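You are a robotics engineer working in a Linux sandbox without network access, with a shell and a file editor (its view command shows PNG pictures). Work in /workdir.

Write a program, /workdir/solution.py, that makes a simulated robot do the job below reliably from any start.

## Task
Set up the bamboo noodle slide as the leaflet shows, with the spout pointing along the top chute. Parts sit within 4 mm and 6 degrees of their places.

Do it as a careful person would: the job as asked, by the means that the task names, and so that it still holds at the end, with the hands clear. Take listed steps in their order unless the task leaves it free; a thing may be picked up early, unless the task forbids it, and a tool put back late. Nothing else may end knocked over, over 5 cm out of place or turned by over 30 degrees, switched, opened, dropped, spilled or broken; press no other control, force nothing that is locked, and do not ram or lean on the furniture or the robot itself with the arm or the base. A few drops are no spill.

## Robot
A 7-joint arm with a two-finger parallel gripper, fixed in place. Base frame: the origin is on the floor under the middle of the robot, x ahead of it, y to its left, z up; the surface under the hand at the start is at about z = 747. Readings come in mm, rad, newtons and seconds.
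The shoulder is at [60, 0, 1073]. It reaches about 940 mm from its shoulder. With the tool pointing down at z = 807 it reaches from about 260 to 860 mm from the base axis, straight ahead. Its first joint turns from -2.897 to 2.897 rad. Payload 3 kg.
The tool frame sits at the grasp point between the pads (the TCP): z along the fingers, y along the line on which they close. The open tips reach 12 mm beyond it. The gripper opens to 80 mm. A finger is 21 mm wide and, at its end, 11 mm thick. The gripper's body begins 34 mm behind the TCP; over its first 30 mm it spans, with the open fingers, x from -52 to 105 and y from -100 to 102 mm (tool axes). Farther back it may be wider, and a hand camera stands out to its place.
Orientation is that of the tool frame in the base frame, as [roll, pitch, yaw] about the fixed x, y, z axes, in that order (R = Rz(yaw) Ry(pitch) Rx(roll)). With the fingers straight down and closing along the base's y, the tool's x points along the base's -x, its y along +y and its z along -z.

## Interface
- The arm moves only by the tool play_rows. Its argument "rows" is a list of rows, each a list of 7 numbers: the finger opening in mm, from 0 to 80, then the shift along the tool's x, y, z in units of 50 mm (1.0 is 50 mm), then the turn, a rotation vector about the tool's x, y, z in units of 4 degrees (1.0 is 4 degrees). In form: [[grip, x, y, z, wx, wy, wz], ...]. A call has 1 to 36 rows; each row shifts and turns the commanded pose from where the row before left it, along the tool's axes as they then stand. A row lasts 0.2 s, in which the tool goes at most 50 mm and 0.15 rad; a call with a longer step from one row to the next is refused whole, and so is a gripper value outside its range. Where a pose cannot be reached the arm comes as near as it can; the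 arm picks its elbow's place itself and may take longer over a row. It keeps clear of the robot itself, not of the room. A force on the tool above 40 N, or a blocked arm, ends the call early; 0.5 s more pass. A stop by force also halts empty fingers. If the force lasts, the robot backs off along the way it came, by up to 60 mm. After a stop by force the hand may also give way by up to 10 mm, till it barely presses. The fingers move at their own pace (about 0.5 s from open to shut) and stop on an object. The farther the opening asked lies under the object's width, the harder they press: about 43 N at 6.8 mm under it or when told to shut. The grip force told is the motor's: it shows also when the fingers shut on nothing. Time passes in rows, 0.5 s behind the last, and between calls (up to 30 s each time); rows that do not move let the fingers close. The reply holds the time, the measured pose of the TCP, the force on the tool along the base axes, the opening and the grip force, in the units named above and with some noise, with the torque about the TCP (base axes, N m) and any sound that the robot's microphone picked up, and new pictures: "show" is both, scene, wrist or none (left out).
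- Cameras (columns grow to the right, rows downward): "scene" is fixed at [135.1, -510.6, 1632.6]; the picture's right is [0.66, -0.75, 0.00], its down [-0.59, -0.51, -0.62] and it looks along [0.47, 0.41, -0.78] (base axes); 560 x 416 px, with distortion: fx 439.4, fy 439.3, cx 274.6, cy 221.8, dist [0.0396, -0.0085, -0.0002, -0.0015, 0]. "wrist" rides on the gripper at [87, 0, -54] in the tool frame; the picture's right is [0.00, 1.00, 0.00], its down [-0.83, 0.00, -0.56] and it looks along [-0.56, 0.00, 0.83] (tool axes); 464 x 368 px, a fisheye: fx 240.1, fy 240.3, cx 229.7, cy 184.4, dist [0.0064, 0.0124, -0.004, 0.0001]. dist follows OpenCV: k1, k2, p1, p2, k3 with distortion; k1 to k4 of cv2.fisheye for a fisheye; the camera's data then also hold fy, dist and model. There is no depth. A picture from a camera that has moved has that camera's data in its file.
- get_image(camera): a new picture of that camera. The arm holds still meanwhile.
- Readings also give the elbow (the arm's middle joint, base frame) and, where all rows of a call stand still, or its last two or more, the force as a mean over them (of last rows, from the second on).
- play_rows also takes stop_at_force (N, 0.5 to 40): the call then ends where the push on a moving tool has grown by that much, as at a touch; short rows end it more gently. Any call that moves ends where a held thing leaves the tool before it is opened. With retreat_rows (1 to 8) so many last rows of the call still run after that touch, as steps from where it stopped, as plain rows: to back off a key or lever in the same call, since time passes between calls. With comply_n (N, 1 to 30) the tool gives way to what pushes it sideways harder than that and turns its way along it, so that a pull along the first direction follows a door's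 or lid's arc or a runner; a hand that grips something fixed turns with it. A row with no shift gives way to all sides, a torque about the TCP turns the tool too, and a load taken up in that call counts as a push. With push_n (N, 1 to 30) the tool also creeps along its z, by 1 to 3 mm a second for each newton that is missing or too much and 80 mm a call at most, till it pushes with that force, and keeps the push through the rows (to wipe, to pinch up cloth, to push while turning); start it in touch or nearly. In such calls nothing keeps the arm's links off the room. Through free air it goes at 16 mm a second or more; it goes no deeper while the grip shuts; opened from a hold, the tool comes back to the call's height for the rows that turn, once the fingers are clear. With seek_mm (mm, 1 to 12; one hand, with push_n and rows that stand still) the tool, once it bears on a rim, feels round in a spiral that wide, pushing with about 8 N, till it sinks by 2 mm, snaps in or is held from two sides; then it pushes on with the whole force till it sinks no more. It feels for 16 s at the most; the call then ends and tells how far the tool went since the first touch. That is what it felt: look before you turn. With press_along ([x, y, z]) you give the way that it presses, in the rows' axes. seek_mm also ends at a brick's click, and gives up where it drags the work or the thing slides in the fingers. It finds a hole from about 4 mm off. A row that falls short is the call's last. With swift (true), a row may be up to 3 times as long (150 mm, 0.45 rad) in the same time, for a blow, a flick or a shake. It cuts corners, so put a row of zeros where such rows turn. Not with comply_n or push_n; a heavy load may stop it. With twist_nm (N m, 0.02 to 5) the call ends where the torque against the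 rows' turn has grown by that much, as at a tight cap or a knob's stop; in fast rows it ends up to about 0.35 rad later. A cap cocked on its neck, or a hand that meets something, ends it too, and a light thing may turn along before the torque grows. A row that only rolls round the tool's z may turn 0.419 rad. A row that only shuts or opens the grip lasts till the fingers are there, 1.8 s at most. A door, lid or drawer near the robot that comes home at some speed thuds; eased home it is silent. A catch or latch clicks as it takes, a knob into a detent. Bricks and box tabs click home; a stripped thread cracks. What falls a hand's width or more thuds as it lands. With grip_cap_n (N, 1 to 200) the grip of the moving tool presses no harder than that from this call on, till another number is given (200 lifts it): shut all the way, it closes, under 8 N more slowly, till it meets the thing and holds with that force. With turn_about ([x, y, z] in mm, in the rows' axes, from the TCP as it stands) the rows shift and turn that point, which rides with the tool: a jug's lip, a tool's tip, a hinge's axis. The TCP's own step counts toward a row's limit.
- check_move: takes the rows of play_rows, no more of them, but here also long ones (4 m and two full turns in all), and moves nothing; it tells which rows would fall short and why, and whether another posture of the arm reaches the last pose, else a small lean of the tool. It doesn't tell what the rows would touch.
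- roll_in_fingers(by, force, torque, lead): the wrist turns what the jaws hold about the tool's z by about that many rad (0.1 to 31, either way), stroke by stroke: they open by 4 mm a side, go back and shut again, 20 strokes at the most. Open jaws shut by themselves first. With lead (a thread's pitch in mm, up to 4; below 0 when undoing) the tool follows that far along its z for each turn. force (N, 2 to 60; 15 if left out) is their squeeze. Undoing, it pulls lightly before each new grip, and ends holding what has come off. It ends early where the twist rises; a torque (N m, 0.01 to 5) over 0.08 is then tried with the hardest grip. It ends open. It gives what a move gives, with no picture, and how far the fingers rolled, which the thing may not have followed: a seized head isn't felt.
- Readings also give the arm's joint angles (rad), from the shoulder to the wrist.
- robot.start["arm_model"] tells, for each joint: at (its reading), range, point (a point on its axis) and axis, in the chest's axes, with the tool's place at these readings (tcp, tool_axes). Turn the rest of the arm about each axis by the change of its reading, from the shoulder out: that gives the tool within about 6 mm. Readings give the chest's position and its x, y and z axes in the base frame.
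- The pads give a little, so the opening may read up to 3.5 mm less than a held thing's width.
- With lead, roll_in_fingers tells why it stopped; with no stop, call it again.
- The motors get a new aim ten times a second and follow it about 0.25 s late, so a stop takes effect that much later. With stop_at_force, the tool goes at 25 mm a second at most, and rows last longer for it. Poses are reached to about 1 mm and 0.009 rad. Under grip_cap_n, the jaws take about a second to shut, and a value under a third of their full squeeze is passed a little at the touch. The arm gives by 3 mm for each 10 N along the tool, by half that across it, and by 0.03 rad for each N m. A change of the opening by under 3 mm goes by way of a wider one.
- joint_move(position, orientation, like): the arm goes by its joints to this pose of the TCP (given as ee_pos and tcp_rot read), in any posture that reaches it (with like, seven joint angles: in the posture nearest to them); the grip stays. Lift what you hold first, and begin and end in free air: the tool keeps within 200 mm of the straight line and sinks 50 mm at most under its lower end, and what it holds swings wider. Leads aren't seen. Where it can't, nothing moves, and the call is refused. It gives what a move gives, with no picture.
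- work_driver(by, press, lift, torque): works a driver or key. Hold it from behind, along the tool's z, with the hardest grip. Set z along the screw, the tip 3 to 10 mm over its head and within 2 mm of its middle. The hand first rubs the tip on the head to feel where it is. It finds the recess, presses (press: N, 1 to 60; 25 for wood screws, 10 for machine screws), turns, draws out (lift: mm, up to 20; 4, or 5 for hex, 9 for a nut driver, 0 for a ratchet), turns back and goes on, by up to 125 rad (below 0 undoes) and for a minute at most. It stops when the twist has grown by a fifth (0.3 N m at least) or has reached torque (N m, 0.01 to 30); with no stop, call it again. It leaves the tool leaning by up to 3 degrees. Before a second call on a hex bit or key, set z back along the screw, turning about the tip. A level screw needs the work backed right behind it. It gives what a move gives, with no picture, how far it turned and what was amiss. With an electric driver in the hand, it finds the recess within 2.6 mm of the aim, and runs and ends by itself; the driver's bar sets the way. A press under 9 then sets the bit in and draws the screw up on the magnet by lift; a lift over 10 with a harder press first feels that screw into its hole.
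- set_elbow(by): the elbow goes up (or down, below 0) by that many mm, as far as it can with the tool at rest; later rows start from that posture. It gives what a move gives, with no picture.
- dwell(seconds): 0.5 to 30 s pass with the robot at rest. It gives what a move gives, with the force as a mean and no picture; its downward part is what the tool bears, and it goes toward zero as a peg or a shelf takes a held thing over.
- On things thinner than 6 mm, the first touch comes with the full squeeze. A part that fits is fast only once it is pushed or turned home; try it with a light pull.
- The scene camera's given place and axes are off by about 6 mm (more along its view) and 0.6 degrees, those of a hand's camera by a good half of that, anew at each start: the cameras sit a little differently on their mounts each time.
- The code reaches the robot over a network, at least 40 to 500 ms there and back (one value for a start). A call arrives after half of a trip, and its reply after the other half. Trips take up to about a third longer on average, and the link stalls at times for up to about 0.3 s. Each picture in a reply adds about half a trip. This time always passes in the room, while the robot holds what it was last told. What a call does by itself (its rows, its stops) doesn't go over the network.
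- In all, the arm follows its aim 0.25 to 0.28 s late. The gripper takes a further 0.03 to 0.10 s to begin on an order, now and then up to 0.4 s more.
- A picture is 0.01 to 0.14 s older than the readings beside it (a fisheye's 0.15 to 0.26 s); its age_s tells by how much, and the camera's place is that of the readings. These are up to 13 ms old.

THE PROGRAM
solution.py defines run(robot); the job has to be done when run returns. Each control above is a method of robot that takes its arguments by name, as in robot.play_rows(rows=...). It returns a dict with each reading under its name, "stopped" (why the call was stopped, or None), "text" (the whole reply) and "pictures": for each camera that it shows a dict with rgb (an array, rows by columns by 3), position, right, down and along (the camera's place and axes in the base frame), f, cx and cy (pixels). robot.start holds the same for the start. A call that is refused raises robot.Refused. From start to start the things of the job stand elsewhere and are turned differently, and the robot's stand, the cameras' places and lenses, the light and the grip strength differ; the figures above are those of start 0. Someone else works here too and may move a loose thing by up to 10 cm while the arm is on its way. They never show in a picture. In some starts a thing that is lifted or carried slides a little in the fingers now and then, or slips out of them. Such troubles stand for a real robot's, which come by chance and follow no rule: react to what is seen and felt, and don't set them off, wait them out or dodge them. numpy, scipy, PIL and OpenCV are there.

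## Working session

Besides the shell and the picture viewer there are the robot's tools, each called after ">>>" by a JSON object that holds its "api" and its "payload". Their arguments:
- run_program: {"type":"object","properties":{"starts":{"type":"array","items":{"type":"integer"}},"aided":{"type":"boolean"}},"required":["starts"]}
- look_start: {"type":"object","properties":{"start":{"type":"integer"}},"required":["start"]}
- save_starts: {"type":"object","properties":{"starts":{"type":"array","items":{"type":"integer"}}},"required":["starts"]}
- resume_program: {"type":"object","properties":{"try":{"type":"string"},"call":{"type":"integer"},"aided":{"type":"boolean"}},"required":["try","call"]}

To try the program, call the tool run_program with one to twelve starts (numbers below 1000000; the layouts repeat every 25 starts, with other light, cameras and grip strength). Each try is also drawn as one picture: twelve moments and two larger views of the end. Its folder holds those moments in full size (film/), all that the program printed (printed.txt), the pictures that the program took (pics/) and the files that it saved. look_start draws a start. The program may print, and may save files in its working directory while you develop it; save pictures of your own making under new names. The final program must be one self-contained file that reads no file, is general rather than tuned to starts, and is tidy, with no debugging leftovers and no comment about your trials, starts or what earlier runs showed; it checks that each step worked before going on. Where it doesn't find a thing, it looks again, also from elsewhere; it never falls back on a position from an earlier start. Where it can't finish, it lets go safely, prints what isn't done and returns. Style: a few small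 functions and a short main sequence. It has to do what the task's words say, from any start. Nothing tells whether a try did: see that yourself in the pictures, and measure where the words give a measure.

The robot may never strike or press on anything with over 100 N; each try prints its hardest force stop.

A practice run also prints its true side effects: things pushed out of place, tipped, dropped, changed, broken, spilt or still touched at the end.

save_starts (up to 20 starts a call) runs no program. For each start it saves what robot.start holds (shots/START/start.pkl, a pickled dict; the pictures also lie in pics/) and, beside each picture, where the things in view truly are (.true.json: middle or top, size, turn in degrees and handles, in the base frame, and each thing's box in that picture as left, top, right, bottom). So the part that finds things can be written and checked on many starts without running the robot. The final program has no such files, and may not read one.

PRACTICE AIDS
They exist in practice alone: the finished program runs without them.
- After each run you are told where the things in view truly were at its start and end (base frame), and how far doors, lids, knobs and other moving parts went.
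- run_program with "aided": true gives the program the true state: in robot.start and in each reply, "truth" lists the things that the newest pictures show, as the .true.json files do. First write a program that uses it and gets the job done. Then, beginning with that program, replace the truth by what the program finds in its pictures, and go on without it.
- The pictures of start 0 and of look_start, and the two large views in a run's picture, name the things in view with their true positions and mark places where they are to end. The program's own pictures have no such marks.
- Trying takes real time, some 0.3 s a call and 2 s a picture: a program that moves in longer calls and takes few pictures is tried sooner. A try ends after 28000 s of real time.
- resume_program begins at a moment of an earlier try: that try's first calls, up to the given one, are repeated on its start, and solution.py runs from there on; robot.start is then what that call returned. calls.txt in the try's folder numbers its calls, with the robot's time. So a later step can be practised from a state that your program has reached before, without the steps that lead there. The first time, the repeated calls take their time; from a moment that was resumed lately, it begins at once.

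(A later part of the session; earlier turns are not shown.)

```bash
cd /workdir && ls && wc -l src/*.py && cat src/a_model.py
```

```text
cam.py
colstat.py
dev.py
fitb.py
fitb2.py
lib0.py
mont.py
mount0.npy
pics
runs
shots
solution.py
src
start0
t1.py
t2.py
t3.py
t4.py
t5.py
tl.py
unw.py
v
  276 src/a_model.py
  192 src/b_view.py
   76 src/c_find.py
  544 total
"""Sets up the bamboo noodle slide in the leaflet's order.

Parts are found by fitting their outlines to the hand camera's pictures. Each is gripped where the
hand has room, measured in the fingers, fed into its place by touch and looked at again.
Lengths are in mm, angles in rad, and a pose is a 4 x 4 matrix in the base frame.
"""
from collections import namedtuple
from dataclasses import dataclass
from itertools import combinations, product

import cv2
import numpy as np
from numpy.linalg import inv, norm
from scipy.spatial.transform import Rotation

# ---------------------------------------------------------------- geometry

UP = np.array([0.0, 0.0, 1.0])
DEG = np.pi / 180


def pose(at=(0, 0, 0), yaw=0.0, pitch=0.0, roll=0.0):
    T = np.eye(4)
    T[:3, :3] = Rotation.from_euler("xyz", [roll, pitch, yaw]).as_matrix()
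    T[:3, 3] = at
    return T


def twist(six):
    """The pose made of a shift and a rotation vector."""
    T = pose(six[:3])
    T[:3, :3] = Rotation.from_rotvec(six[3:]).as_matrix()
    return T


def untwist(T):
    return np.r_[T[:3, 3], Rotation.from_matrix(T[:3, :3]).as_rotvec()]


def shifted(T, by):
    out = T.copy()
    out[:3, 3] += by
    return out


def apply(T, points):
    return np.asarray(points, float) @ T[:3, :3].T + T[:3, 3]


def unit(v):
    return v / (norm(v, axis=-1, keepdims=True) + 1e-9)


def heading(T):
    return np.arctan2(T[1, 0], T[0, 0])


def wrap(angle):
    return (angle + np.pi) % (2 * np.pi) - np.pi


def angle_between(a, b):
    return np.arccos(np.clip(unit(a) @ unit(b), -1, 1))


def spaced(lo, hi, step):
    """Middles of equal cells that fill a range."""
    n = max(1, round((hi - lo) / step))
    return lo + (np.arange(n) + 0.5) * (hi - lo) / n


# A solid is a box, cut down to the space between two cylinders about its own z axis.
Solid = namedtuple("Solid", "T lo hi outer inner wall cap")
NO_LIMIT = 1e4


def box(lo, hi, colour=None, T=np.eye(4)):
    return Solid(T, np.array(lo, float), np.array(hi, float), NO_LIMIT, 0.0, colour, colour)


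def tube(outer, inner, z0, z1, wall=None, cap=None, T=np.eye(4), half=False):
    lo, hi = [0 if half else -outer, -outer, z0], [outer, outer, z1]
    return Solid(T, np.array(lo, float), np.array(hi, float), outer, inner, wall, cap)


def placed(solids, T):
    return [s._replace(T=T @ s.T) for s in solids]


def distance(solids, points):
    """Distance of each point from the nearest solid, below zero inside one."""
    best = np.full(len(points), np.inf)
    for s in solids:
        p = (points - s.T[:3, 3]) @ s.T[:3, :3]
        d = np.maximum(s.lo - p, p - s.hi)
        if s.outer < NO_LIMIT:
            r = np.hypot(p[:, 0], p[:, 1])
            d[:, 0] = np.maximum(d[:, 0], np.maximum(r - s.outer, s.inner - r) if s.inner else r - s.outer)
            d[:, 1] = -NO_LIMIT
        best = np.minimum(best, norm(np.maximum(d, 0), axis=1) + np.minimum(d.max(axis=1), 0))
    return best


def hidden(solids, eye, points):
    """Which points have a solid between them and the eye."""
    length = norm(points - eye, axis=1)
    rays = (points - eye) / length[:, None]
    covered = np.zeros(len(points), bool)
    for s in solids:
        o, d = (eye - s.T[:3, 3]) @ s.T[:3, :3], rays @ s.T[:3, :3] + 1e-9
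        near, far = np.sort([(s.lo - o) / d, (s.hi - o) / d], axis=0)
        t0, t1 = np.maximum(near.max(axis=1), 0), np.minimum(far.min(axis=1), length - 1)
        if (t1 <= t0).all():
            continue
        flat = d[:, 0] ** 2 + d[:, 1] ** 2
        middle = -(d[:, :2] @ o[:2]) / flat
        miss = o[:2] @ o[:2] - flat * middle ** 2
        halves = [np.sqrt(np.maximum(r * r - miss, 0) / flat) for r in (s.outer - 0.4, s.inner)]
        chords = [np.maximum(np.minimum(t1, middle + h) - np.maximum(t0, middle - h), 0) for h in halves]
        covered |= chords[0] - chords[1] > 0.5
    return covered


# ---------------------------------------------------------------- the things

# Colours as log(green / red), log(blue / green), both taken against the board's, with their
# spreads, and whether such a face is lighter than what borders it.
PINE, CREAM, GREEN, STRAW, CEDAR, PEG, PAPER, WOOD = range(8)
COLOURS = np.array([[0.00, 0.00, 0.11, 0.16, 1],
                    [0.05, -0.06, 0.10, 0.20, 1],
                    [0.25, -0.58, 0.15, 0.32, 0],
                    [-0.06, -0.30, 0.08, 0.17, 1],
                    [-0.30, -0.16, 0.13, 0.18, 1],
                    [-0.07, -0.08, 0.11, 0.20, 1],
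                    [0.09, 0.16, 0.07, 0.12, 1],
                    [-0.22, -0.09, 0.10, 0.16, 0]])


def ring_rows(radius, z, inward, normal, colour, step, centre=(0, 0)):
    """Outline rows along a circle; the two directions are given as (outward, upward) parts."""
    a = spaced(0, 2 * np.pi, min(step / radius, 0.4))
    out = np.c_[np.cos(a), np.sin(a), 0 * a]
    return np.c_[out * radius + [*centre, z], out * inward[0] + UP * inward[1],
                 out * normal[0] + UP * normal[1], 0 * a + colour]


def face_rows(s, axis, side, step):
    """Outline rows along the four borders of one face of a box."""
    rows, axes, ends = [], np.eye(3), {-1: s.lo, 1: s.hi}
    for across, end in product({0, 1, 2} - {axis}, (-1, 1)):
        along = 3 - axis - across
        for t in spaced(s.lo[along], s.hi[along], step):
            p = axes[axis] * ends[side] + axes[across] * ends[end] + axes[along] * t
            rows.append(np.r_[p, -end * axes[across], side * axes[axis], s.cap])
    return np.array(rows)


def outline(s, step):
    """A solid's sharp borders: point, direction into the face, the face's normal, its colour."""
    rows = [np.zeros((0, 10))]
    if s.outer == NO_LIMIT and s.cap is not None:
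        rows.append(face_rows(s, 2, 1, step))
    elif s.outer < NO_LIMIT:
        for z, side in ((s.lo[2], -1), (s.hi[2], 1)):
            if s.wall is not None:
                rows.append(ring_rows(s.outer, z, (0, -side), (1, 0), s.wall, step))
            for radius, way in ((s.outer, -1), (s.inner, 1)):
                if radius and s.cap is not None:
                    rows.append(ring_rows(radius, z, (way, 0), (0, side), s.cap, step))
    rows = np.vstack(rows)
    return turned_rows(s.T, rows[rows[:, 0] >= s.lo[0]])


def turned_rows(T, rows):
    R = T[:3, :3].T
    return np.c_[apply(T, rows[:, :3]), rows[:, 3:6] @ R, rows[:, 6:9] @ R, rows[:, 9]]


def flanks(s, eye, step):
    """Outline rows along the two lines where a round wall turns away from the eye."""
    e = apply(inv(s.T), eye)
    away = norm(e[:2])
    if s.wall is None or away <= s.outer:
        return np.zeros((0, 10))
    rows = []
    for side in (-1, 1):
        a = np.arctan2(e[1], e[0]) + side * np.arccos(s.outer / away)
        out = np.array([np.cos(a), np.sin(a), 0])
        if out[0] * s.outer >= s.lo[0]:
            rows += [np.r_[out * s.outer + UP * z, -out, side * np.cross(out, UP), s.wall]
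                     for z in spaced(s.lo[2], s.hi[2], step)]
    return turned_rows(s.T, np.reshape(rows, (-1, 10)))


def skin(s, step):
    """Points spread over a solid's outside."""
    lines = [np.linspace(a, b, int((b - a) / step) + 2) for a, b in zip(s.lo, s.hi)]
    if s.outer == NO_LIMIT:
        p = np.array(list(product(*lines)))
        return apply(s.T, p[((p == s.lo) | (p == s.hi)).any(axis=1)])
    a = np.linspace(0, 2 * np.pi, 4 * int(s.outer * 1.6 / step + 2), endpoint=False)
    rings = [(s.outer, z) for z in lines[2]] + [(s.inner, s.hi[2])] * bool(s.inner)
    p = np.vstack([np.c_[r * np.cos(a), r * np.sin(a), 0 * a + z] for r, z in rings])
    return apply(s.T, p[p[:, 0] >= s.lo[0] - 1e-6])


class Shape:
    """A kind of thing. Its origin is the middle of its foot and its z points up."""

    def __init__(self, name, solids, step=3.0, coarse=7.0, extra=()):
        self.name, self.solids, self.step = name, solids, step
        rows = np.vstack([outline(s, step) for s in solids] + list(extra))
        self.rows = rows[distance(solids, rows[:, :3] + 0.5 * rows[:, 3:6] + 0.5 * rows[:, 6:9]) > 0]
        self.points = np.vstack([skin(s, coarse) for s in solids])
        self.height = self.points[:, 2].max()
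        self.middle = UP * self.height / 2
        self.size = norm(self.points - self.middle, axis=1).max()


TABLE_Z, BOARD_THICK = 747.0, 26.0
POST_RADIUS, PEG_LENGTH = 13.0, 12.0
CHUTE_SLOPE, CHUTE_RIM = 3.45 * DEG, 52.0


def post_shape(name, height):
    shoulder = height - PEG_LENGTH
    return Shape(name + " post", [tube(POST_RADIUS, 0, 0, shoulder, GREEN, GREEN),
                                  tube(5, 0, shoulder, height - 1, PEG), tube(4.4, 0, shoulder, height, None, PEG)])


def cup_shape(name, height, *more):
    return Shape(name, [tube(24, 20, 0, height, GREEN, CREAM), tube(22, 0, 0, 5), *more])


def chute_shape(name, length, feet):
    """Water runs along x, from the closed end to the open one."""
    end, rim = length / 2, pose((1.4, 0, CHUTE_RIM), pitch=CHUTE_SLOPE)
    lying = rim @ pose(pitch=90 * DEG)
    return Shape(name, [tube(24, 20, -end, end, GREEN, CREAM, lying, half=True),
                        tube(20, 0, -end + 3, -end + 7, T=lying, half=True),
                        box((-end, -24, -1), (end, -20, 0), CREAM, rim),
                        box((-end, 20, -1), (end, 24, 0), CREAM, rim),
                        box((-end + 3, -20, -1), (-end + 7, 20, 0), CREAM, rim),
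                        *[box((x - 14, -25, 0), (x + 14, 25, 33 - x * CHUTE_SLOPE)) for x in (-feet, feet)]], step=4.0)


TUB = Shape("tub", [tube(52, 47.2, 0, 50, None, CEDAR), tube(50, 0, 0, 6)])
SIEVE = Shape("sieve", [tube(56, 52, 28, 42, STRAW, STRAW), tube(44, 38, 14, 28), tube(37, 0, 0, 14)])
CUP = cup_shape("dipping cup", 55)
SPOUT_CUP = cup_shape("spout cup", 78, tube(4, 0, 24, 62, STRAW, STRAW, pose(UP * 30, pitch=98 * DEG)))
SHORTEST, SHORT, TALL, TALLEST = POSTS = [
    post_shape(*kind) for kind in (("shortest", 70), ("short", 116), ("tall", 162), ("tallest", 212))]
LONG_CHUTE, SHORT_CHUTE = CHUTES = chute_shape("long chute", 270, 60), chute_shape("short chute", 170, 40)

HOLES = ([(-125, -55, 53), (-20, 3, 25), (60, 3, 25)]
         + [(x, y, 13.5) for x, y in ((-20, -70), (100, -70), (145, -15), (145, 65), (60, 75), (-60, 75), (-170, 75))])
BOARD = Shape("board", [box((-200, -120, 0), (200, 120, BOARD_THICK), PINE)], step=8.0, coarse=10.0,
              extra=[ring_rows(r, BOARD_THICK, (1, 0), (0, 1), PINE, 5.0, (x, y)) for x, y, r in HOLES])
LEAFLET_LEAN, LEAFLET_SLANT = 22 * DEG, 286.0
LEAFLET = Shape("leaflet", [box((-210, 0, -2), (210, LEAFLET_SLANT, 0), PAPER, pose(roll=90 * DEG - LEAFLET_LEAN))],
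                step=8.0, coarse=12.0)


def fingers(opening):
    """The two fingers in the tool frame, thicker towards their roots."""
    parts = []
    for side, (z0, z1, thick) in product((-1, 1), ((0, 12, 12), (-12, 0, 17), (-23, -12, 22), (-34, -23, 27))):
        y0, y1 = sorted((side * opening / 2, side * (opening / 2 + thick)))
        parts.append(box((-10.5, y0, z0), (10.5, y1, z1)))
    return parts


PALM = box((-23, -102, -55), (23, 102, -34))
HAND = [PALM, box((-32, -102, -105), (32, 102, -55)), box((-53, -18, -92), (-20, 18, -45)),
        box((72, -14, -80), (108, 14, -40)), box((20, -6, -105), (90, 6, -60)),
        box((-44, -92, -150), (44, 92, -105)), tube(52, 0, -290, -105)]
```

```bash
cd /workdir && cat src/b_view.py src/c_find.py && cat dev.py lib0.py tl.py
```

```text
# ---------------------------------------------------------------- pictures

@dataclass(eq=False)
class Thing:
    shape: Shape
    T: np.ndarray

    def solids(self):
        return placed(self.shape.solids, self.T)

    def points(self):
        return apply(self.T, self.shape.points)

    def middle(self):
        return apply(self.T, self.shape.middle)


class Camera:
    """What is learnt about one camera: the error of its mount and the board's colour in it."""

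    def __init__(self):
        self.mount, self.tint = np.eye(4), np.array([-0.11, -0.25], np.float32)


def tool_pose(reading):
    roll, pitch, yaw = reading["tcp_rot"]
    return pose(reading["ee_pos"], yaw, pitch, roll)


class View:
    """One picture, with the hand as it stood then."""

    def __init__(self, reading, name, camera):
        self.lens, self.camera, self.tool = reading["pictures"][name], camera, tool_pose(reading)
        self.given = pose(self.lens["position"])
        self.given[:3, :3] = Rotation.from_matrix(
            np.transpose([self.lens[k] for k in ("right", "down", "along")])).as_matrix()
        self.rgb = cv2.GaussianBlur(self.lens["rgb"].astype(np.float32), (0, 0), 0.6)
        self.fisheye = self.lens["model"] == "fisheye"
        self.hand = placed(fingers(reading["gripper_width"]) + ([PALM] if self.fisheye else HAND), self.tool)

    @property
    def T(self):
        return self.given @ self.camera.mount

    def project(self, points):
        T, lens, k = self.T, self.lens, self.lens["dist"]
        x, y, z = np.moveaxis((points - T[:3, 3]) @ T[:3, :3], -1, 0)
        if self.fisheye:
            r = np.hypot(x, y) + 1e-9
            a = np.arctan2(r, z)
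            scale = a * np.polyval([k[3], k[2], k[1], k[0], 1], a * a) / r
            u, v = x * scale, y * scale
        else:
            x, y = (np.clip(c / np.maximum(z, 1), -1.2, 1.2) for c in (x, y))
            r = x * x + y * y
            scale = np.polyval([k[4], k[1], k[0], 1], r) + 2 * (k[2] * y + k[3] * x)
            u, v = x * scale + k[3] * r, y * scale + k[2] * r
        return np.stack([u * lens["f"] + lens["cx"], v * lens["fy"] + lens["cy"]], -1)

    def inside(self, uv):
        half = np.array(self.rgb.shape[1::-1]) / 2
        framed = (np.abs(uv - half) < half - 4).all(axis=-1)
        return framed & (norm(uv - half, axis=-1) < 245) if self.fisheye else framed

    def sees(self, points, solids=()):
        seen = self.inside(self.project(points))
        seen[seen] = ~hidden([*self.hand, *solids], self.T[:3, 3], points[seen])
        return seen

    def sample(self, uv):
        """Colours at a two-dimensional array of picture points."""
        return cv2.remap(self.rgb, uv.astype(np.float32), None, cv2.INTER_LINEAR, borderMode=cv2.BORDER_REPLICATE)

    def likeness(self, rgb, colour):
        """How well colours suit the given kind, from 0 to 1."""
        c = COLOURS[colour]
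        off = (chroma(rgb) - self.camera.tint - c[..., :2]) / c[..., 2:4]
        return np.exp(-0.5 * (off ** 2).sum(axis=-1) ** 2 / 2)


def chroma(rgb):
    return np.diff(np.log(rgb + 4), axis=-1)


def visible_rows(thing, view, solids):
    eye = view.T[:3, 3]
    round_walls = [s for s in thing.solids() if s.outer < NO_LIMIT]
    rows = turned_rows(thing.T, thing.shape.rows)
    rows = rows[(unit(eye - rows[:, :3]) * rows[:, 6:9]).sum(axis=1) > 0.2]
    rows = np.vstack([rows] + [flanks(s, eye, thing.shape.step) for s in round_walls])
    return rows[view.sees(rows[:, :3], thing.solids() + solids)]


def find_edges(view, rows, reach):
    """Looks across the outline for each row's edge, up to reach (mm) away.

    Gives how far off it lies (px), how clear it is, and how that offset follows the point (px / mm).
    """
    p, inward, colour = rows[:, :3], rows[:, 3:6], rows[:, 9].astype(int)[:, None]
    uv = view.project(p)
    slopes = np.stack([view.project(p + 0.1 * e) - uv for e in np.eye(3)], -1) / 0.1
    across = unit(np.einsum("nij,nj->ni", slopes, np.cross(inward, rows[:, 6:9]))[:, ::-1] * [1, -1])
    follow = np.einsum("ni,nij->nj", across, slopes)
    outward = -np.sign((follow * inward).sum(axis=1))[:, None]
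    across, follow = across * outward, follow * outward
    spread = np.clip(reach * norm(follow, axis=1), 1.5, 30)[:, None]
    steps = np.arange(-np.ceil(spread.max()) - 2.5, np.ceil(spread.max()) + 2.6, 0.5)
    line = view.sample(uv[:, None] + across[:, None] * steps[:, None])
    change = norm(line[:, 4:-2] - line[:, 2:-4], axis=2)
    before, peak, after = change[:, :-2], change[:, 1:-1], change[:, 2:]
    own, other, steps = line[:, 1:-7], line[:, 7:-1], steps[4:-4]
    light, dark = own.mean(axis=2) + 10, other.mean(axis=2) + 10
    differs = np.maximum(1 - view.likeness(other, colour), COLOURS[colour, 4] * np.clip(8 * (1 - dark / light), 0, 1))
    clear = np.tanh(12 * peak / (light + dark + 60)) * view.likeness(own, colour) * differs
    clear *= (peak >= before) & (peak > after) & (np.abs(steps) <= spread)
    pick = np.arange(len(p)), (clear * np.exp(-(steps / spread) ** 2)).argmax(axis=1)
    fine = 0.25 * (after - before)[pick] / np.maximum((2 * peak - before - after)[pick], 1e-6)
    return steps[pick[1]] + np.clip(fine, -0.25, 0.25), clear[pick], follow


def edge_terms(thing, view, solids, reach):
    """The outline's points, their offsets, weights and slopes, and how well each is borne out."""
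    rows = visible_rows(thing, view, solids)
    if not len(rows):
        return rows, np.zeros(0), np.zeros(0), np.zeros((0, 3)), np.zeros(0)
    offset, clear, follow = find_edges(view, rows, reach)
    slack = np.maximum(0.4 * reach * norm(follow, axis=1), 0.6)
    weight = clear / (1 + (offset / slack) ** 2)
    near = np.abs(offset) < np.maximum(1.2, 0.9 * norm(follow, axis=1))
    return rows, offset, weight, follow, near * np.minimum(2 * clear, 1)


def slopes_about(T, rows, follow):
    """How the offsets follow a twist of the frame T."""
    R = T[:3, :3]
    return np.c_[follow @ R, np.cross(rows[:, :3] - T[:3, 3], follow) @ R]


def solids_near(things, spot, radius):
    return [s for t in things if norm(t.middle() - spot) < radius + t.shape.size for s in t.solids()]


def support(rows, borne):
    """The share of an outline that the pictures bear out, with each of its colours counting."""
    groups = [borne[rows[:, 9] == colour] for colour in np.unique(rows[:, 9])]
    shares, weights = [g.mean() + 0.02 for g in groups], [np.sqrt(len(g)) for g in groups]
    return float(np.exp(np.average(np.log(shares), weights=weights))) if len(rows) >= 12 else 0.0


ON_TABLE = np.array([30, 30, 0.01, 1e-4, 1e-4, 0.5])
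Fit = namedtuple("Fit", "thing support count")


def fit(thing, views, others=(), play=ON_TABLE, reaches=(8, 5, 3, 2, 1), pivot=None):
    """Moves a thing onto its edges. Play is how far it may be off along and about the pivot's axes."""
    pivot = pose(thing.T[:3, 3]) if pivot is None else pivot
    solids, grip, state = solids_near(others, thing.middle(), 200), inv(pivot) @ thing.T, np.zeros(6)
    for reach in (*reaches, reaches[-1]):
        frame = pivot @ twist(state)
        guess = Thing(thing.shape, frame @ grip)
        rows, offset, weight, follow, borne = map(
            np.concatenate, zip(*[edge_terms(guess, v, solids, reach) for v in views]))
        J = slopes_about(frame, rows, follow)
        step = np.linalg.solve(J.T * weight @ J + np.diag(play ** -2.0), J.T * weight @ offset - state / play ** 2)
        state = untwist(twist(state) @ twist(step))
    return Fit(Thing(thing.shape, pivot @ twist(state) @ grip), support(rows, borne), len(rows))


def calibrate(board, views, others=(), reaches=(10, 7, 4, 2, 1.5, 1, 1), board_play=ON_TABLE):
    """Finds the board's place and the error of one camera's mount together."""
    camera, solids = views[0].camera, [s for t in others for s in t.solids()]
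    play = np.r_[board_play, 3, 3, 3, 0.01, 0.01, 0.01]
    for reach in reaches:
        H = np.diag(play ** -2.0)
        g = -np.r_[np.zeros(6), untwist(camera.mount)] / play ** 2
        for view in views:
            rows, offset, weight, follow, _ = edge_terms(board, view, solids, reach)
            J = np.c_[slopes_about(board.T, rows, follow), -slopes_about(view.T, rows, follow)]
            H, g = H + J.T * weight @ J, g + J.T * weight @ offset
        step = np.linalg.solve(H, g)
        board.T, camera.mount = board.T @ twist(step[:6]), camera.mount @ twist(step[6:])


def learn_tint(board, views):
    spots = apply(board.T, [(x, y, BOARD_THICK) for x in range(-120, 121, 20) for y in (42, 103)])
    colours = np.vstack([v.sample(v.project(spots)[None])[0][v.sees(spots)] for v in views])
    colours = colours[colours[:, 0] < 235]
    if len(colours) > 10:
        views[0].camera.tint = np.median(chroma(colours), axis=0)


# ---------------------------------------------------------------- finding things

CELL = 2.5


class Chart:
    """The pictures laid over a patch of the table, as colour borders at any height above it."""

    def __init__(self, views, T, half_x, half_y):
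        self.views, self.T, self.layers, self.looks = views, T, {}, {}
        xs, ys = np.arange(-half_x, half_x, CELL), np.arange(-half_y, half_y, CELL)
        self.cells = np.dstack([*np.meshgrid(xs, ys), np.zeros((len(ys), len(xs)))])
        self.masks = [self.free_pixels(view) for view in views]

    @staticmethod
    def free_pixels(view):
        mask = view.inside(np.dstack(np.meshgrid(*map(np.arange, view.rgb.shape[1::-1])))).astype(np.uint8)
        for s in view.hand:
            for u, v in view.project(skin(s, 3)).astype(int).tolist():
                cv2.circle(mask, (u, v), 7 if view.fisheye else 3, 0, -1)
        return mask

    def look(self, index, colour):
        if (index, colour) not in self.looks:
            view = self.views[index]
            like, light = view.likeness(view.rgb, colour), view.rgb.mean(axis=2) + 10
            if COLOURS[colour, 4]:
                like = like * np.clip(light / cv2.GaussianBlur(light, (0, 0), 9) - 0.4, 0, 1.2)
            self.looks[index, colour] = like.astype(np.float32)
        return self.looks[index, colour]

    def borders(self, height, colour):
        """The way in which a colour sets in, as a complex number for each cell."""
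        if (height, colour) not in self.layers:
            total, count = 0, 0.5
            coarse = apply(self.T, self.cells + UP * height)[::2, ::2]
            for i, view in enumerate(self.views):
                uv = cv2.pyrUp(view.project(coarse).astype(np.float32), dstsize=self.cells.shape[1::-1])
                seen = cv2.remap(self.masks[i], uv, None, cv2.INTER_NEAREST)
                dy, dx = np.gradient(cv2.remap(self.look(i, colour), uv, None, cv2.INTER_LINEAR))
                total, count = total + seen * (dx + 1j * dy) / (np.hypot(dx, dy) + 0.15), count + seen
            self.layers[height, colour] = np.pad(total / count, 130).astype(np.complex64)
        return self.layers[height, colour]

    def scores(self, rows):
        h, w = self.cells.shape[:2]
        total = np.zeros((h, w), np.complex64)
        for x, y, z, dx, dy, *_, colour in rows:
            i, j = 130 + round(y / CELL), 130 + round(x / CELL)
            total += self.borders(5 * round(z / 5), int(colour))[i:i + h, j:j + w] * np.complex64(dx - 1j * dy)
        return total.real / len(rows)

    def guesses(self, shape, rest, yaw_step, number):
        """The likeliest poses of a shape that lies as the rest pose says."""
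        eye = np.array([1.0, 0, 3000])
        solids = placed(shape.solids, rest)
        rows = np.vstack([turned_rows(rest, shape.rows)] + [flanks(s, eye, shape.step) for s in solids])
        rows = rows[(rows[:, 8] > 0.3) & (rows[:, 2] < 230) & ~hidden(solids, eye, rows[:, :3])]
        rows = rows[np.linspace(0, len(rows) - 1, min(len(rows), 120)).astype(int)]
        best, best_yaw = np.full(self.cells.shape[:2], -1, np.float32), np.zeros(self.cells.shape[:2])
        for yaw in np.arange(0, 360, yaw_step) * DEG:
            score = self.scores(turned_rows(pose(yaw=yaw), rows))
            best_yaw[score > best] = yaw
            best = np.maximum(best, score)
        peaks = np.argwhere((best == cv2.dilate(best, np.ones((9, 9)))) & (best > 0.4 * best.max()))
        peaks = sorted(map(tuple, peaks), key=lambda cell: -best[cell])[:number]
        return [Thing(shape, self.T @ pose(self.cells[cell], best_yaw[cell]) @ rest) for cell in peaks]


def find_board(view):
    """The board's rough place from the scene camera."""
    chart = Chart([view], pose((420, 200, TABLE_Z)), 450, 550)
    fits = [fit(guess, [view], reaches=(12, 8, 5, 3)) for guess in chart.guesses(BOARD, np.eye(4), 3, 5)]
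    return max(fits, key=lambda f: f.support)
import pickle,glob,sys,time,os
for f in sorted(glob.glob('/workdir/src/*.py')):
    exec(compile(open(f).read(),f,'exec'))
np.set_printoptions(precision=2,suppress=True,linewidth=170)
NAMES={'socket board':BOARD,'shortest bamboo post':SHORTEST,'short bamboo post':SHORT,'tall bamboo post':TALL,'tallest bamboo post':TALLEST,'long bamboo chute':LONG_CHUTE,'short bamboo chute':SHORT_CHUTE,'bamboo dipping cup':CUP,'bamboo spout cup':SPOUT_CUP,'small cedar tub':TUB,'woven noodle sieve':SIEVE}
def true_things(tr):
    return [Thing(NAMES[t['name']],pose((*t['centre'][:2],t['foot_top_z'][0]),t['yaw']*DEG)) for t in tr if t['name'] in NAMES]
def overlay(view,things,others=(),sc=3,crop=True,reach=2,size=None):
    im=cv2.resize(view.lens['rgb'][:,:,::-1],None,fx=sc,fy=sc,interpolation=cv2.INTER_CUBIC);U=[]
    for t in things:
        rows=visible_rows(t,view,[s for o in others if o is not t for s in o.solids()])
        if not len(rows): continue
        off,cl,fo=find_edges(view,rows,reach);uv=(view.project(rows[:,:3])+.5)*sc-.5;U.append(uv)
        for u,o,c in zip(uv,off,cl):
            cv2.circle(im,tuple(np.round(u*4).astype(int)),4,(0,0,255) if c<.25 else (255,0,0) if abs(o)<1.2 else (255,0,255),-1,cv2.LINE_AA,2)
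    if crop and U:
        U=np.vstack(U);lo=np.maximum(U.min(0)-25,0).astype(int);hi=(U.max(0)+25).astype(int);im=im[lo[1]:hi[1],lo[0]:hi[0]]
    im=im[::-1,::-1] if view.fisheye else im
    if size:
        k=min(size[0]/im.shape[1],size[1]/im.shape[0]);im=cv2.resize(im,None,fx=k,fy=k,interpolation=cv2.INTER_AREA)
        o=np.zeros((size[1],size[0],3),'u1');o[:im.shape[0],:im.shape[1]]=im[:size[1],:size[0]];im=o
    return np.ascontiguousarray(im)
def sheet(ims,nc,name='v/a.png'):
    ims=list(ims)
    while len(ims)%nc: ims.append(ims[0]*0)
    cv2.imwrite('/workdir/'+name,np.vstack([np.hstack(ims[i:i+nc]) for i in range(0,len(ims),nc)]))
import numpy as np, cv2, pickle
from scipy.spatial.transform import Rotation as Rot
def pose(r): return np.array(r['ee_pos'],float), Rot.from_euler('xyz',r['tcp_rot']).as_matrix()
def down(yaw,pitch=0):
    return Rot.from_euler('z',yaw).as_matrix()@Rot.from_euler('y',-pitch).as_matrix()@np.diag([-1.,1,-1])
class Arm:
    def __init__(s,robot):
        s.r=robot;s.last=robot.start;s.grip=80;s.log=[]
    def rows(s,p0,R0,p,R,step=45,turn=0.14):
        w=Rot.from_matrix(R0.T@R).as_rotvec()
        n=max(1,int(np.ceil(max(np.linalg.norm(p-p0)/step,np.linalg.norm(w)/turn))))
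        out=[];Rc=R0
        for i in range(n):
            out.append([s.grip,*(Rc.T@(p-p0)/n/50),*(np.degrees(w)/n/4)])
            Rc=Rc@Rot.from_rotvec(w/n).as_matrix()
        return [[float(x) for x in r] for r in out]
    def go(s,p,R,step=45,hold=0,**kw):
        p0,R0=pose(s.last)
        rows=s.rows(p0,R0,np.array(p,float),R,step)+[[s.grip,0,0,0,0,0,0]]*hold
        while rows:
            k=dict(kw)
            if len(rows)>36: k.pop('show',None)
            s.last=s.r.play_rows(rows=rows[:36],**k);rows=rows[36:]
        p1,R1=pose(s.last)
        print('go',np.round(p,1),'err',np.round(p1-p,1),np.round(np.degrees(Rot.from_matrix(R1@R.T).as_rotvec()),2),s.last['stopped'],s.last['wrist_force'],'t',s.last['t'])
        if s.last.get('pictures'): s.log.append(s.last)
        return s.last
    def look(s,cam,R,**kw):
        return s.go(np.array(cam)-R@np.array([87,0,-54.]),R,hold=2,show='wrist',**kw)
    def save(s): pickle.dump(s.log,open('log.pkl','wb'))
import json,pickle,numpy as np,sys
def things(s):
    T={}
    for c in ('scene','wrist'):
        for t in json.load(open(f'shots/{s}/pics/000_{c}.true.json'))['things']:
            T[(t['name'],tuple(t['centre']))]=t
    return list(T.values())
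if __name__=='__main__':
  for s in map(int,sys.argv[1:]):
    T=things(s)
    b=[t for t in T if t['name']=='socket board'][0]
    a=np.radians(b['yaw']);R=np.array([[np.cos(a),-np.sin(a)],[np.sin(a),np.cos(a)]])
    print('start',s,'board',b['centre'],b['yaw'],len(T))
    for t in sorted(T,key=lambda t:t['name']):
        if t is b: continue
        p=R.T@(np.array(t['centre'][:2])-b['centre'][:2])
        print(f"   {t['name']:22s} {p[0]:6.0f} {p[1]:6.0f} z{t['foot_top_z']} yaw {(t['yaw']-b['yaw']+180)%360-180:5.0f} tilt {t['tilt']} r {np.hypot(*t['centre'][:2]):.0f}", {k:v for k,v in t.items() if k not in('name','centre','size','yaw','tilt','foot_top_z','box')} or '')
```

View /workdir/start0/pics/000_scene.png

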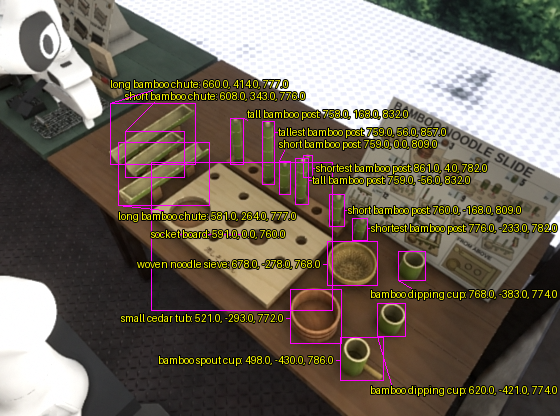

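```bash
cd /workdir && cat t4.py t5.py && cat solution.py | tail -30 && python tl.py 0 5 14 && python -c "
import pickle
L=pickle.load(open('runs/008_start0/log.pkl','rb'));print(len(L));print([ (t['name'],t['centre'],t['size']) for t in L[0]['truth']]); print(L[0].keys()); print(L[0]['arm_model'])"
```

```text
from dev import *
from scipy.optimize import minimize
L=pickle.load(open('runs/006_start0/log.pkl','rb'));cam=Camera();V=[View(r,'wrist',cam) for r in L]
TT=true_things(pickle.load(open('runs/008_start0/log.pkl','rb'))[0]['truth']);b=[t for t in TT if t.shape is BOARD][0];O=[t for t in TT if t is not b]
learn_tint(b,V);calibrate(b,V,O)
g=lambda sh,i=0:[t for t in TT if t.shape is sh][i]
g(SPOUT_CUP).T=g(SPOUT_CUP).T@pose((-19,0,0))
def measure(t,make,x0,idx,names):
    oth=[o for o in TT if o is not t];x=np.array(x0,float)
    t.T=fit(t,[V[i] for i in idx],oth).thing.T
    sol=solids_near(oth,t.middle(),200);Ts={i:t.T for i in idx}
    def score(x):
        sh=make(*x);s=0;n=0
        for i in idx:
            rows=visible_rows(Thing(sh,Ts[i]),V[i],sol)
            if len(rows):
                off,cl,fo=find_edges(V[i],rows,2);s+=(cl*np.exp(-(off/.8)**2)).sum();n+=len(rows)
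        return s/n
    for it in range(4):
        t.T=fit(Thing(make(*x),t.T),[V[i] for i in idx],oth,reaches=(2,1)).thing.T
        Ts={i:fit(Thing(make(*x),t.T),[V[i]],oth,play=np.array([.3,.3,.1,1e-4,1e-4,.003]),reaches=(2,1)).thing.T for i in idx}
        for k in range(len(x)):
            c=x[k]+np.linspace(-1,1,9)*(2,1,.5,.4)[it];x[k]=c[np.argmax([score(np.r_[x[:k],v,x[k+1:]]) for v in c])]
    print(t.shape.name,dict(zip(names.split(),x.round(2).tolist())),round(score(x),2))
def chute(end,sl,rz,ro,ri,w0,w1):
    rim=pose(UP*rz,pitch=sl*DEG/2);lying=rim@pose(pitch=90*DEG)
    return Shape('c',[tube(ro,ri,-end,end,GREEN,CREAM,lying,half=True),tube(ri,0,-end+w0,-end+w1,T=lying,half=True),box((-end,-ro,-1),(end,-ri,0),CREAM,rim),box((-end,ri,-1),(end,ro,0),CREAM,rim),box((-end+w0,-ri,-1),(-end+w1,ri,0),CREAM,rim)],step=4)
measure(g(LONG_CHUTE),chute,[135,7,51.5,25,21,3,7],[6,11,12,13,14,15,16,17],'end slope2 rimz ro ri w0 w1')
measure(g(SHORT_CHUTE),chute,[85,7,51.5,25,21,3,7],[11,12,13,14,15,16,17],'end slope2 rimz ro ri w0 w1')
measure(g(TUB),lambda ro,ri,h:Shape('t',[tube(ro,ri,0,h,None,CEDAR)]),[52,46,50],[18,20,21,22,4],'ro ri h')
measure(g(SIEVE),lambda ro,ri,z0,h:Shape('t',[tube(ro,ri,z0,h,STRAW,STRAW)]),[56,52,28,42],[18,19,22,9,4],'ro ri z0 h')
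measure(g(SPOUT_CUP),lambda ro,ri,h,r,l,z,s:Shape('t',[tube(ro,ri,0,h,GREEN,CREAM),tube(r,0,24,l,STRAW,STRAW,pose(UP*z,pitch=(90+2*s)*DEG))]),[24,20,78,5,62,28,4],[18,20,21,22,0],'ro ri h r l z s2')
measure(g(SHORTEST,1),lambda r,z,rp,h:Shape('t',[tube(r,0,0,z,GREEN,GREEN),tube(rp,0,z,h,PEG,PEG)]),[13,58,5,70],[18,19,2,9],'r z rp h')
ims=[]
def rect(v,T,xr,yr,k):
    G=np.stack(np.meshgrid(np.arange(*xr,1/k),np.arange(yr[1],yr[0],-1/k)),-1);im=v.sample(v.project(apply(T,np.dstack([G,0*G[...,0]]))))[...,::-1].astype('u1').copy()
    for x in range(-140,141,10):
        if xr[0]<=x<xr[1]: u=int((x-xr[0])*k);im[:,u]=im[:,u]*.7+(75 if x%50==0 else 0)
    for y in range(0,100,10):
        if yr[0]<y<=yr[1]: u=int((yr[1]-y)*k);im[u]=im[u]*.7
    return im
sheet([rect(V[i],g(LONG_CHUTE).T@pose((0,-23,0),roll=90*DEG),(-140,140),(-5,60),5) for i in (12,13)]+[rect(V[14],g(SHORT_CHUTE).T@pose((0,23,0),roll=90*DEG),(-140,140),(-5,30),5)],1)
from dev import *
import tl
for s in range(25):
    d=pickle.load(open(f'shots/{s}/start.pkl','rb'));v=View(d,'scene',Camera())
    b=true_things(tl.things(s));b=[t for t in b if t.shape is BOARD][0]
    t0=time.time();r=find_board(v);learn_tint(r.thing,[v])
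    print(s,untwist(inv(b.T)@r.thing.T)[[0,1,5]]*[1,1,57],round(r.support,2),v.camera.tint,round(time.time()-t0,1),end=' | ' if s%2==0 else '\n')
        out=[];Rc=R0
        for i in range(n):
            out.append([s.grip,*(Rc.T@(p-p0)/n/50),*(np.degrees(w)/n/4)])
            Rc=Rc@Rot.from_rotvec(w/n).as_matrix()
        return [[float(x) for x in r] for r in out]
    def go(s,p,R,step=45,hold=0,**kw):
        p0,R0=pose(s.last)
        rows=s.rows(p0,R0,np.array(p,float),R,step)+[[s.grip,0,0,0,0,0,0]]*hold
        while rows:
            k=dict(kw)
            if len(rows)>36: k.pop('show',None)
            s.last=s.r.play_rows(rows=rows[:36],**k);rows=rows[36:]
        p1,R1=pose(s.last)
        if np.linalg.norm(p1-p)>8 or s.last["stopped"]: print("off",p,p1,s.last["stopped"])
        if s.last.get('pictures'): s.log.append(s.last)
        return s.last
    def look(s,cam,R,**kw):
        return s.go(np.array(cam)-R@np.array([87,0,-54.]),R,hold=2,show='wrist',**kw)
    def save(s): pickle.dump(s.log,open('log.pkl','wb'))
SURVEY=[(0,-60,1010,0,-15),(-400,0,1040,0,-15),(-200,110,1060,-60,-10),(0,150,1070,0,0),(200,90,1060,70,-10),(400,20,1040,0,-15),(60,0,1010,80,-10),(20,-10,900,100,-15),(-20,-10,900,-80,-15)]
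def run(robot):
    a=Arm(robot)
    a.log.append(robot.start)
    b=[t for t in robot.start['truth'] if t['name']=='socket board'][0]
    y=np.radians(b['yaw']);c,s=np.cos(y),np.sin(y)
    for i,(x,yy,z,yaw,pitch) in enumerate(SURVEY):
        p=[b['centre'][0]+c*x-s*yy,b['centre'][1]+s*x+c*yy,z]
        if i==8: a.go([p[0],p[1],z+20],down(y+np.pi/2))
        a.go(p,down(y+np.pi/2+np.radians(yaw),np.radians(pitch)),hold=1,show='both' if i==5 else 'wrist')
    a.save()
start 0 board [591.0, 0.0, 760.0] -90.0 16
   bamboo dipping cup        383    177 z[747.0, 802.0] yaw     5 tilt 0 r 858 
   bamboo dipping cup        421     29 z[747.0, 802.0] yaw    99 tilt 0 r 749 
   bamboo spout cup          430    -93 z[747.0, 825.0] yaw     7 tilt 0 r 658 
   long bamboo chute        -264    -10 z[747.0, 807.0] yaw    92 tilt 0 r 638 
   long bamboo chute        -414     69 z[747.0, 807.0] yaw   -91 tilt 0 r 779 
   short bamboo chute       -343     17 z[747.0, 804.0] yaw   -90 tilt 0 r 698 
   short bamboo post           0    168 z[751.0, 867.0] yaw     0 tilt 0 r 759 
   short bamboo post         168    169 z[751.0, 867.0] yaw     0 tilt 0 r 778 
   shortest bamboo post       -4    270 z[747.0, 817.0] yaw    51 tilt 0 r 861 
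   shortest bamboo post      233    185 z[747.0, 817.0] yaw   -79 tilt 0 r 810 
   small cedar tub           293    -70 z[747.0, 797.0] yaw   -24 tilt 0 r 598 
   tall bamboo post         -168    167 z[751.0, 913.0] yaw     0 tilt 0 r 776 
   tall bamboo post           56    168 z[751.0, 913.0] yaw     0 tilt 0 r 761 
   tallest bamboo post       -56    168 z[751.0, 963.0] yaw     0 tilt 0 r 761 
   woven noodle sieve        278     87 z[747.0, 789.0] yaw    -3 tilt 0 r 733 
start 5 board [251.0, 416.0, 760.0] -42.0 16
   bamboo dipping cup        447     55 z[747.0, 802.0] yaw   159 tilt 0 r 640 
   bamboo dipping cup        365    221 z[747.0, 802.0] yaw    85 tilt 0 r 750 
   bamboo spout cup          493    -50 z[747.0, 825.0] yaw    36 tilt 0 r 586 
   long bamboo chute        -244     42 z[747.0, 807.0] yaw    87 tilt 0 r 618 
   long bamboo chute        -465     40 z[747.0, 807.0] yaw   -96 tilt 0 r 760 
   short bamboo chute       -351      6 z[747.0, 804.0] yaw   -87 tilt 0 r 655 
   short bamboo post          33    206 z[751.0, 867.0] yaw    -2 tilt 0 r 685 
   short bamboo post         200    199 z[751.0, 867.0] yaw    -2 tilt 0 r 685 
   shortest bamboo post     -136    295 z[747.0, 817.0] yaw   -63 tilt 0 r 805 
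   shortest bamboo post      483    160 z[747.0, 817.0] yaw   107 tilt 0 r 748 
   small cedar tub           314    -84 z[747.0, 797.0] yaw   -25 tilt 0 r 452 
   tall bamboo post         -135    213 z[751.0, 913.0] yaw    -2 tilt 0 r 727 
   tall bamboo post           89    204 z[751.0, 913.0] yaw    -2 tilt 0 r 681 
   tallest bamboo post       -23    208 z[751.0, 963.0] yaw    -2 tilt 0 r 695 
   woven noodle sieve        315    100 z[747.0, 789.0] yaw     6 tilt 0 r 619 
start 14 board [384.0, 445.0, 760.0] -47.0 16
   bamboo dipping cup        487    164 z[747.0, 802.0] yaw   144 tilt 0 r 860 
   bamboo dipping cup        495   -120 z[747.0, 802.0] yaw   114 tilt 0 r 634 
   bamboo spout cup          471    -21 z[747.0, 825.0] yaw    83 tilt 0 r 695 
   long bamboo chute        -270     -2 z[747.0, 807.0] yaw    98 tilt 0 r 671 
   long bamboo chute        -489     35 z[747.0, 807.0] yaw    94 tilt 0 r 830 
   short bamboo chute       -369      3 z[747.0, 804.0] yaw   -91 tilt 0 r 730 
   short bamboo post         -13    165 z[751.0, 867.0] yaw     2 tilt 0 r 753 
   short bamboo post         155    171 z[751.0, 867.0] yaw     2 tilt 0 r 761 
   shortest bamboo post      -12    235 z[747.0, 817.0] yaw  -108 tilt 0 r 823 
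   shortest bamboo post      281    214 z[747.0, 817.0] yaw   111 tilt 0 r 827 
   small cedar tub           304    -66 z[747.0, 797.0] yaw  -160 tilt 0 r 571 
   tall bamboo post         -180    160 z[751.0, 913.0] yaw     2 tilt 0 r 783 
   tall bamboo post           43    168 z[751.0, 913.0] yaw     2 tilt 0 r 752 
   tallest bamboo post       -69    164 z[751.0, 963.0] yaw     2 tilt 0 r 760 
   woven noodle sieve        300     94 z[747.0, 789.0] yaw    66 tilt 0 r 718 
10
[('socket board', [591.0, 0.0, 760.0], [400.0, 240.0, 26.0]), ('shortest bamboo post', [861.0, 4.0, 782.0], [26.0, 26.0, 70.0]), ('shortest bamboo post', [776.0, -233.0, 782.0], [26.0, 26.0, 70.0]), ('short bamboo post', [759.0, 0.0, 809.0], [26.0, 26.0, 116.0]), ('short bamboo post', [760.0, -168.0, 809.0], [26.0, 26.0, 116.0]), ('tall bamboo post', [758.0, 168.0, 832.0], [26.0, 26.0, 162.0]), ('tall bamboo post', [759.0, -56.0, 832.0], [26.0, 26.0, 162.0]), ('tallest bamboo post', [759.0, 56.0, 857.0], [26.0, 26.0, 212.0]), ('long bamboo chute', [581.0, 264.0, 777.0], [270.0, 50.0, 60.0]), ('short bamboo chute', [608.0, 343.0, 776.0], [170.0, 50.0, 57.0]), ('long bamboo chute', [660.0, 414.0, 777.0], [270.0, 50.0, 60.0]), ('bamboo dipping cup', [768.0, -383.0, 774.0], [48.0, 48.0, 55.0]), ('bamboo dipping cup', [620.0, -421.0, 774.0], [48.0, 48.0, 55.0]), ('bamboo spout cup', [498.0, -430.0, 786.0], [86.0, 48.0, 78.0]), ('small cedar tub', [521.0, -293.0, 772.0], [104.0, 104.0, 50.0]), ('woven noodle sieve', [678.0, -278.0, 768.0], [112.0, 112.0, 42.0])]
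dict_keys(['stopped', 'text', 't', 'ee_pos', 'tcp_rot', 'wrist_force', 'moment', 'gripper_width', 'finger_force', 'joint angles', 'elbow', 'chest position', 'chest axes', 'truth', 'pictures', 'arm_model'])
{'at': [0.7203, -0.04608, 0.00332, 2.25514, 0.00017, 0.93253, 0.72344], 'range': [[-2.86234, 2.86234], [-1.72788, 1.72788], [-2.86234, 2.86234], [0.10472, 3.03687], [-2.86234, 2.86234], [-0.57596, 3.12414], [-3.64774, 2.07694]], 'point': [[60.0, 0.0, 0.0], [60.0, 0.0, 0.0], [49.0, -9.6, 315.7], [110.8, 44.9, 319.5], [378.8, 281.7, 157.0], [378.8, 281.7, 157.0], [444.8, 339.9, 50.0]], 'axis': [[0.0, 0.0, 1.0], [-0.6596, 0.7516, 0.0], [-0.0347, -0.0304, 0.9989], [-0.6621, 0.7494, -0.0002], [0.602, 0.5317, -0.5958], [-0.662, 0.7495, 0.0], [0.0001, 0.0001, -1.0]], 'slides': [False, False, False, False, False, False, False], 'tcp': [444.8, 339.9, -50.0], 'tool_axes': [[-1.0, 0.0, -0.0001], [0.0, 1.0, 0.0001], [0.0001, 0.0001, -1.0]]}
```

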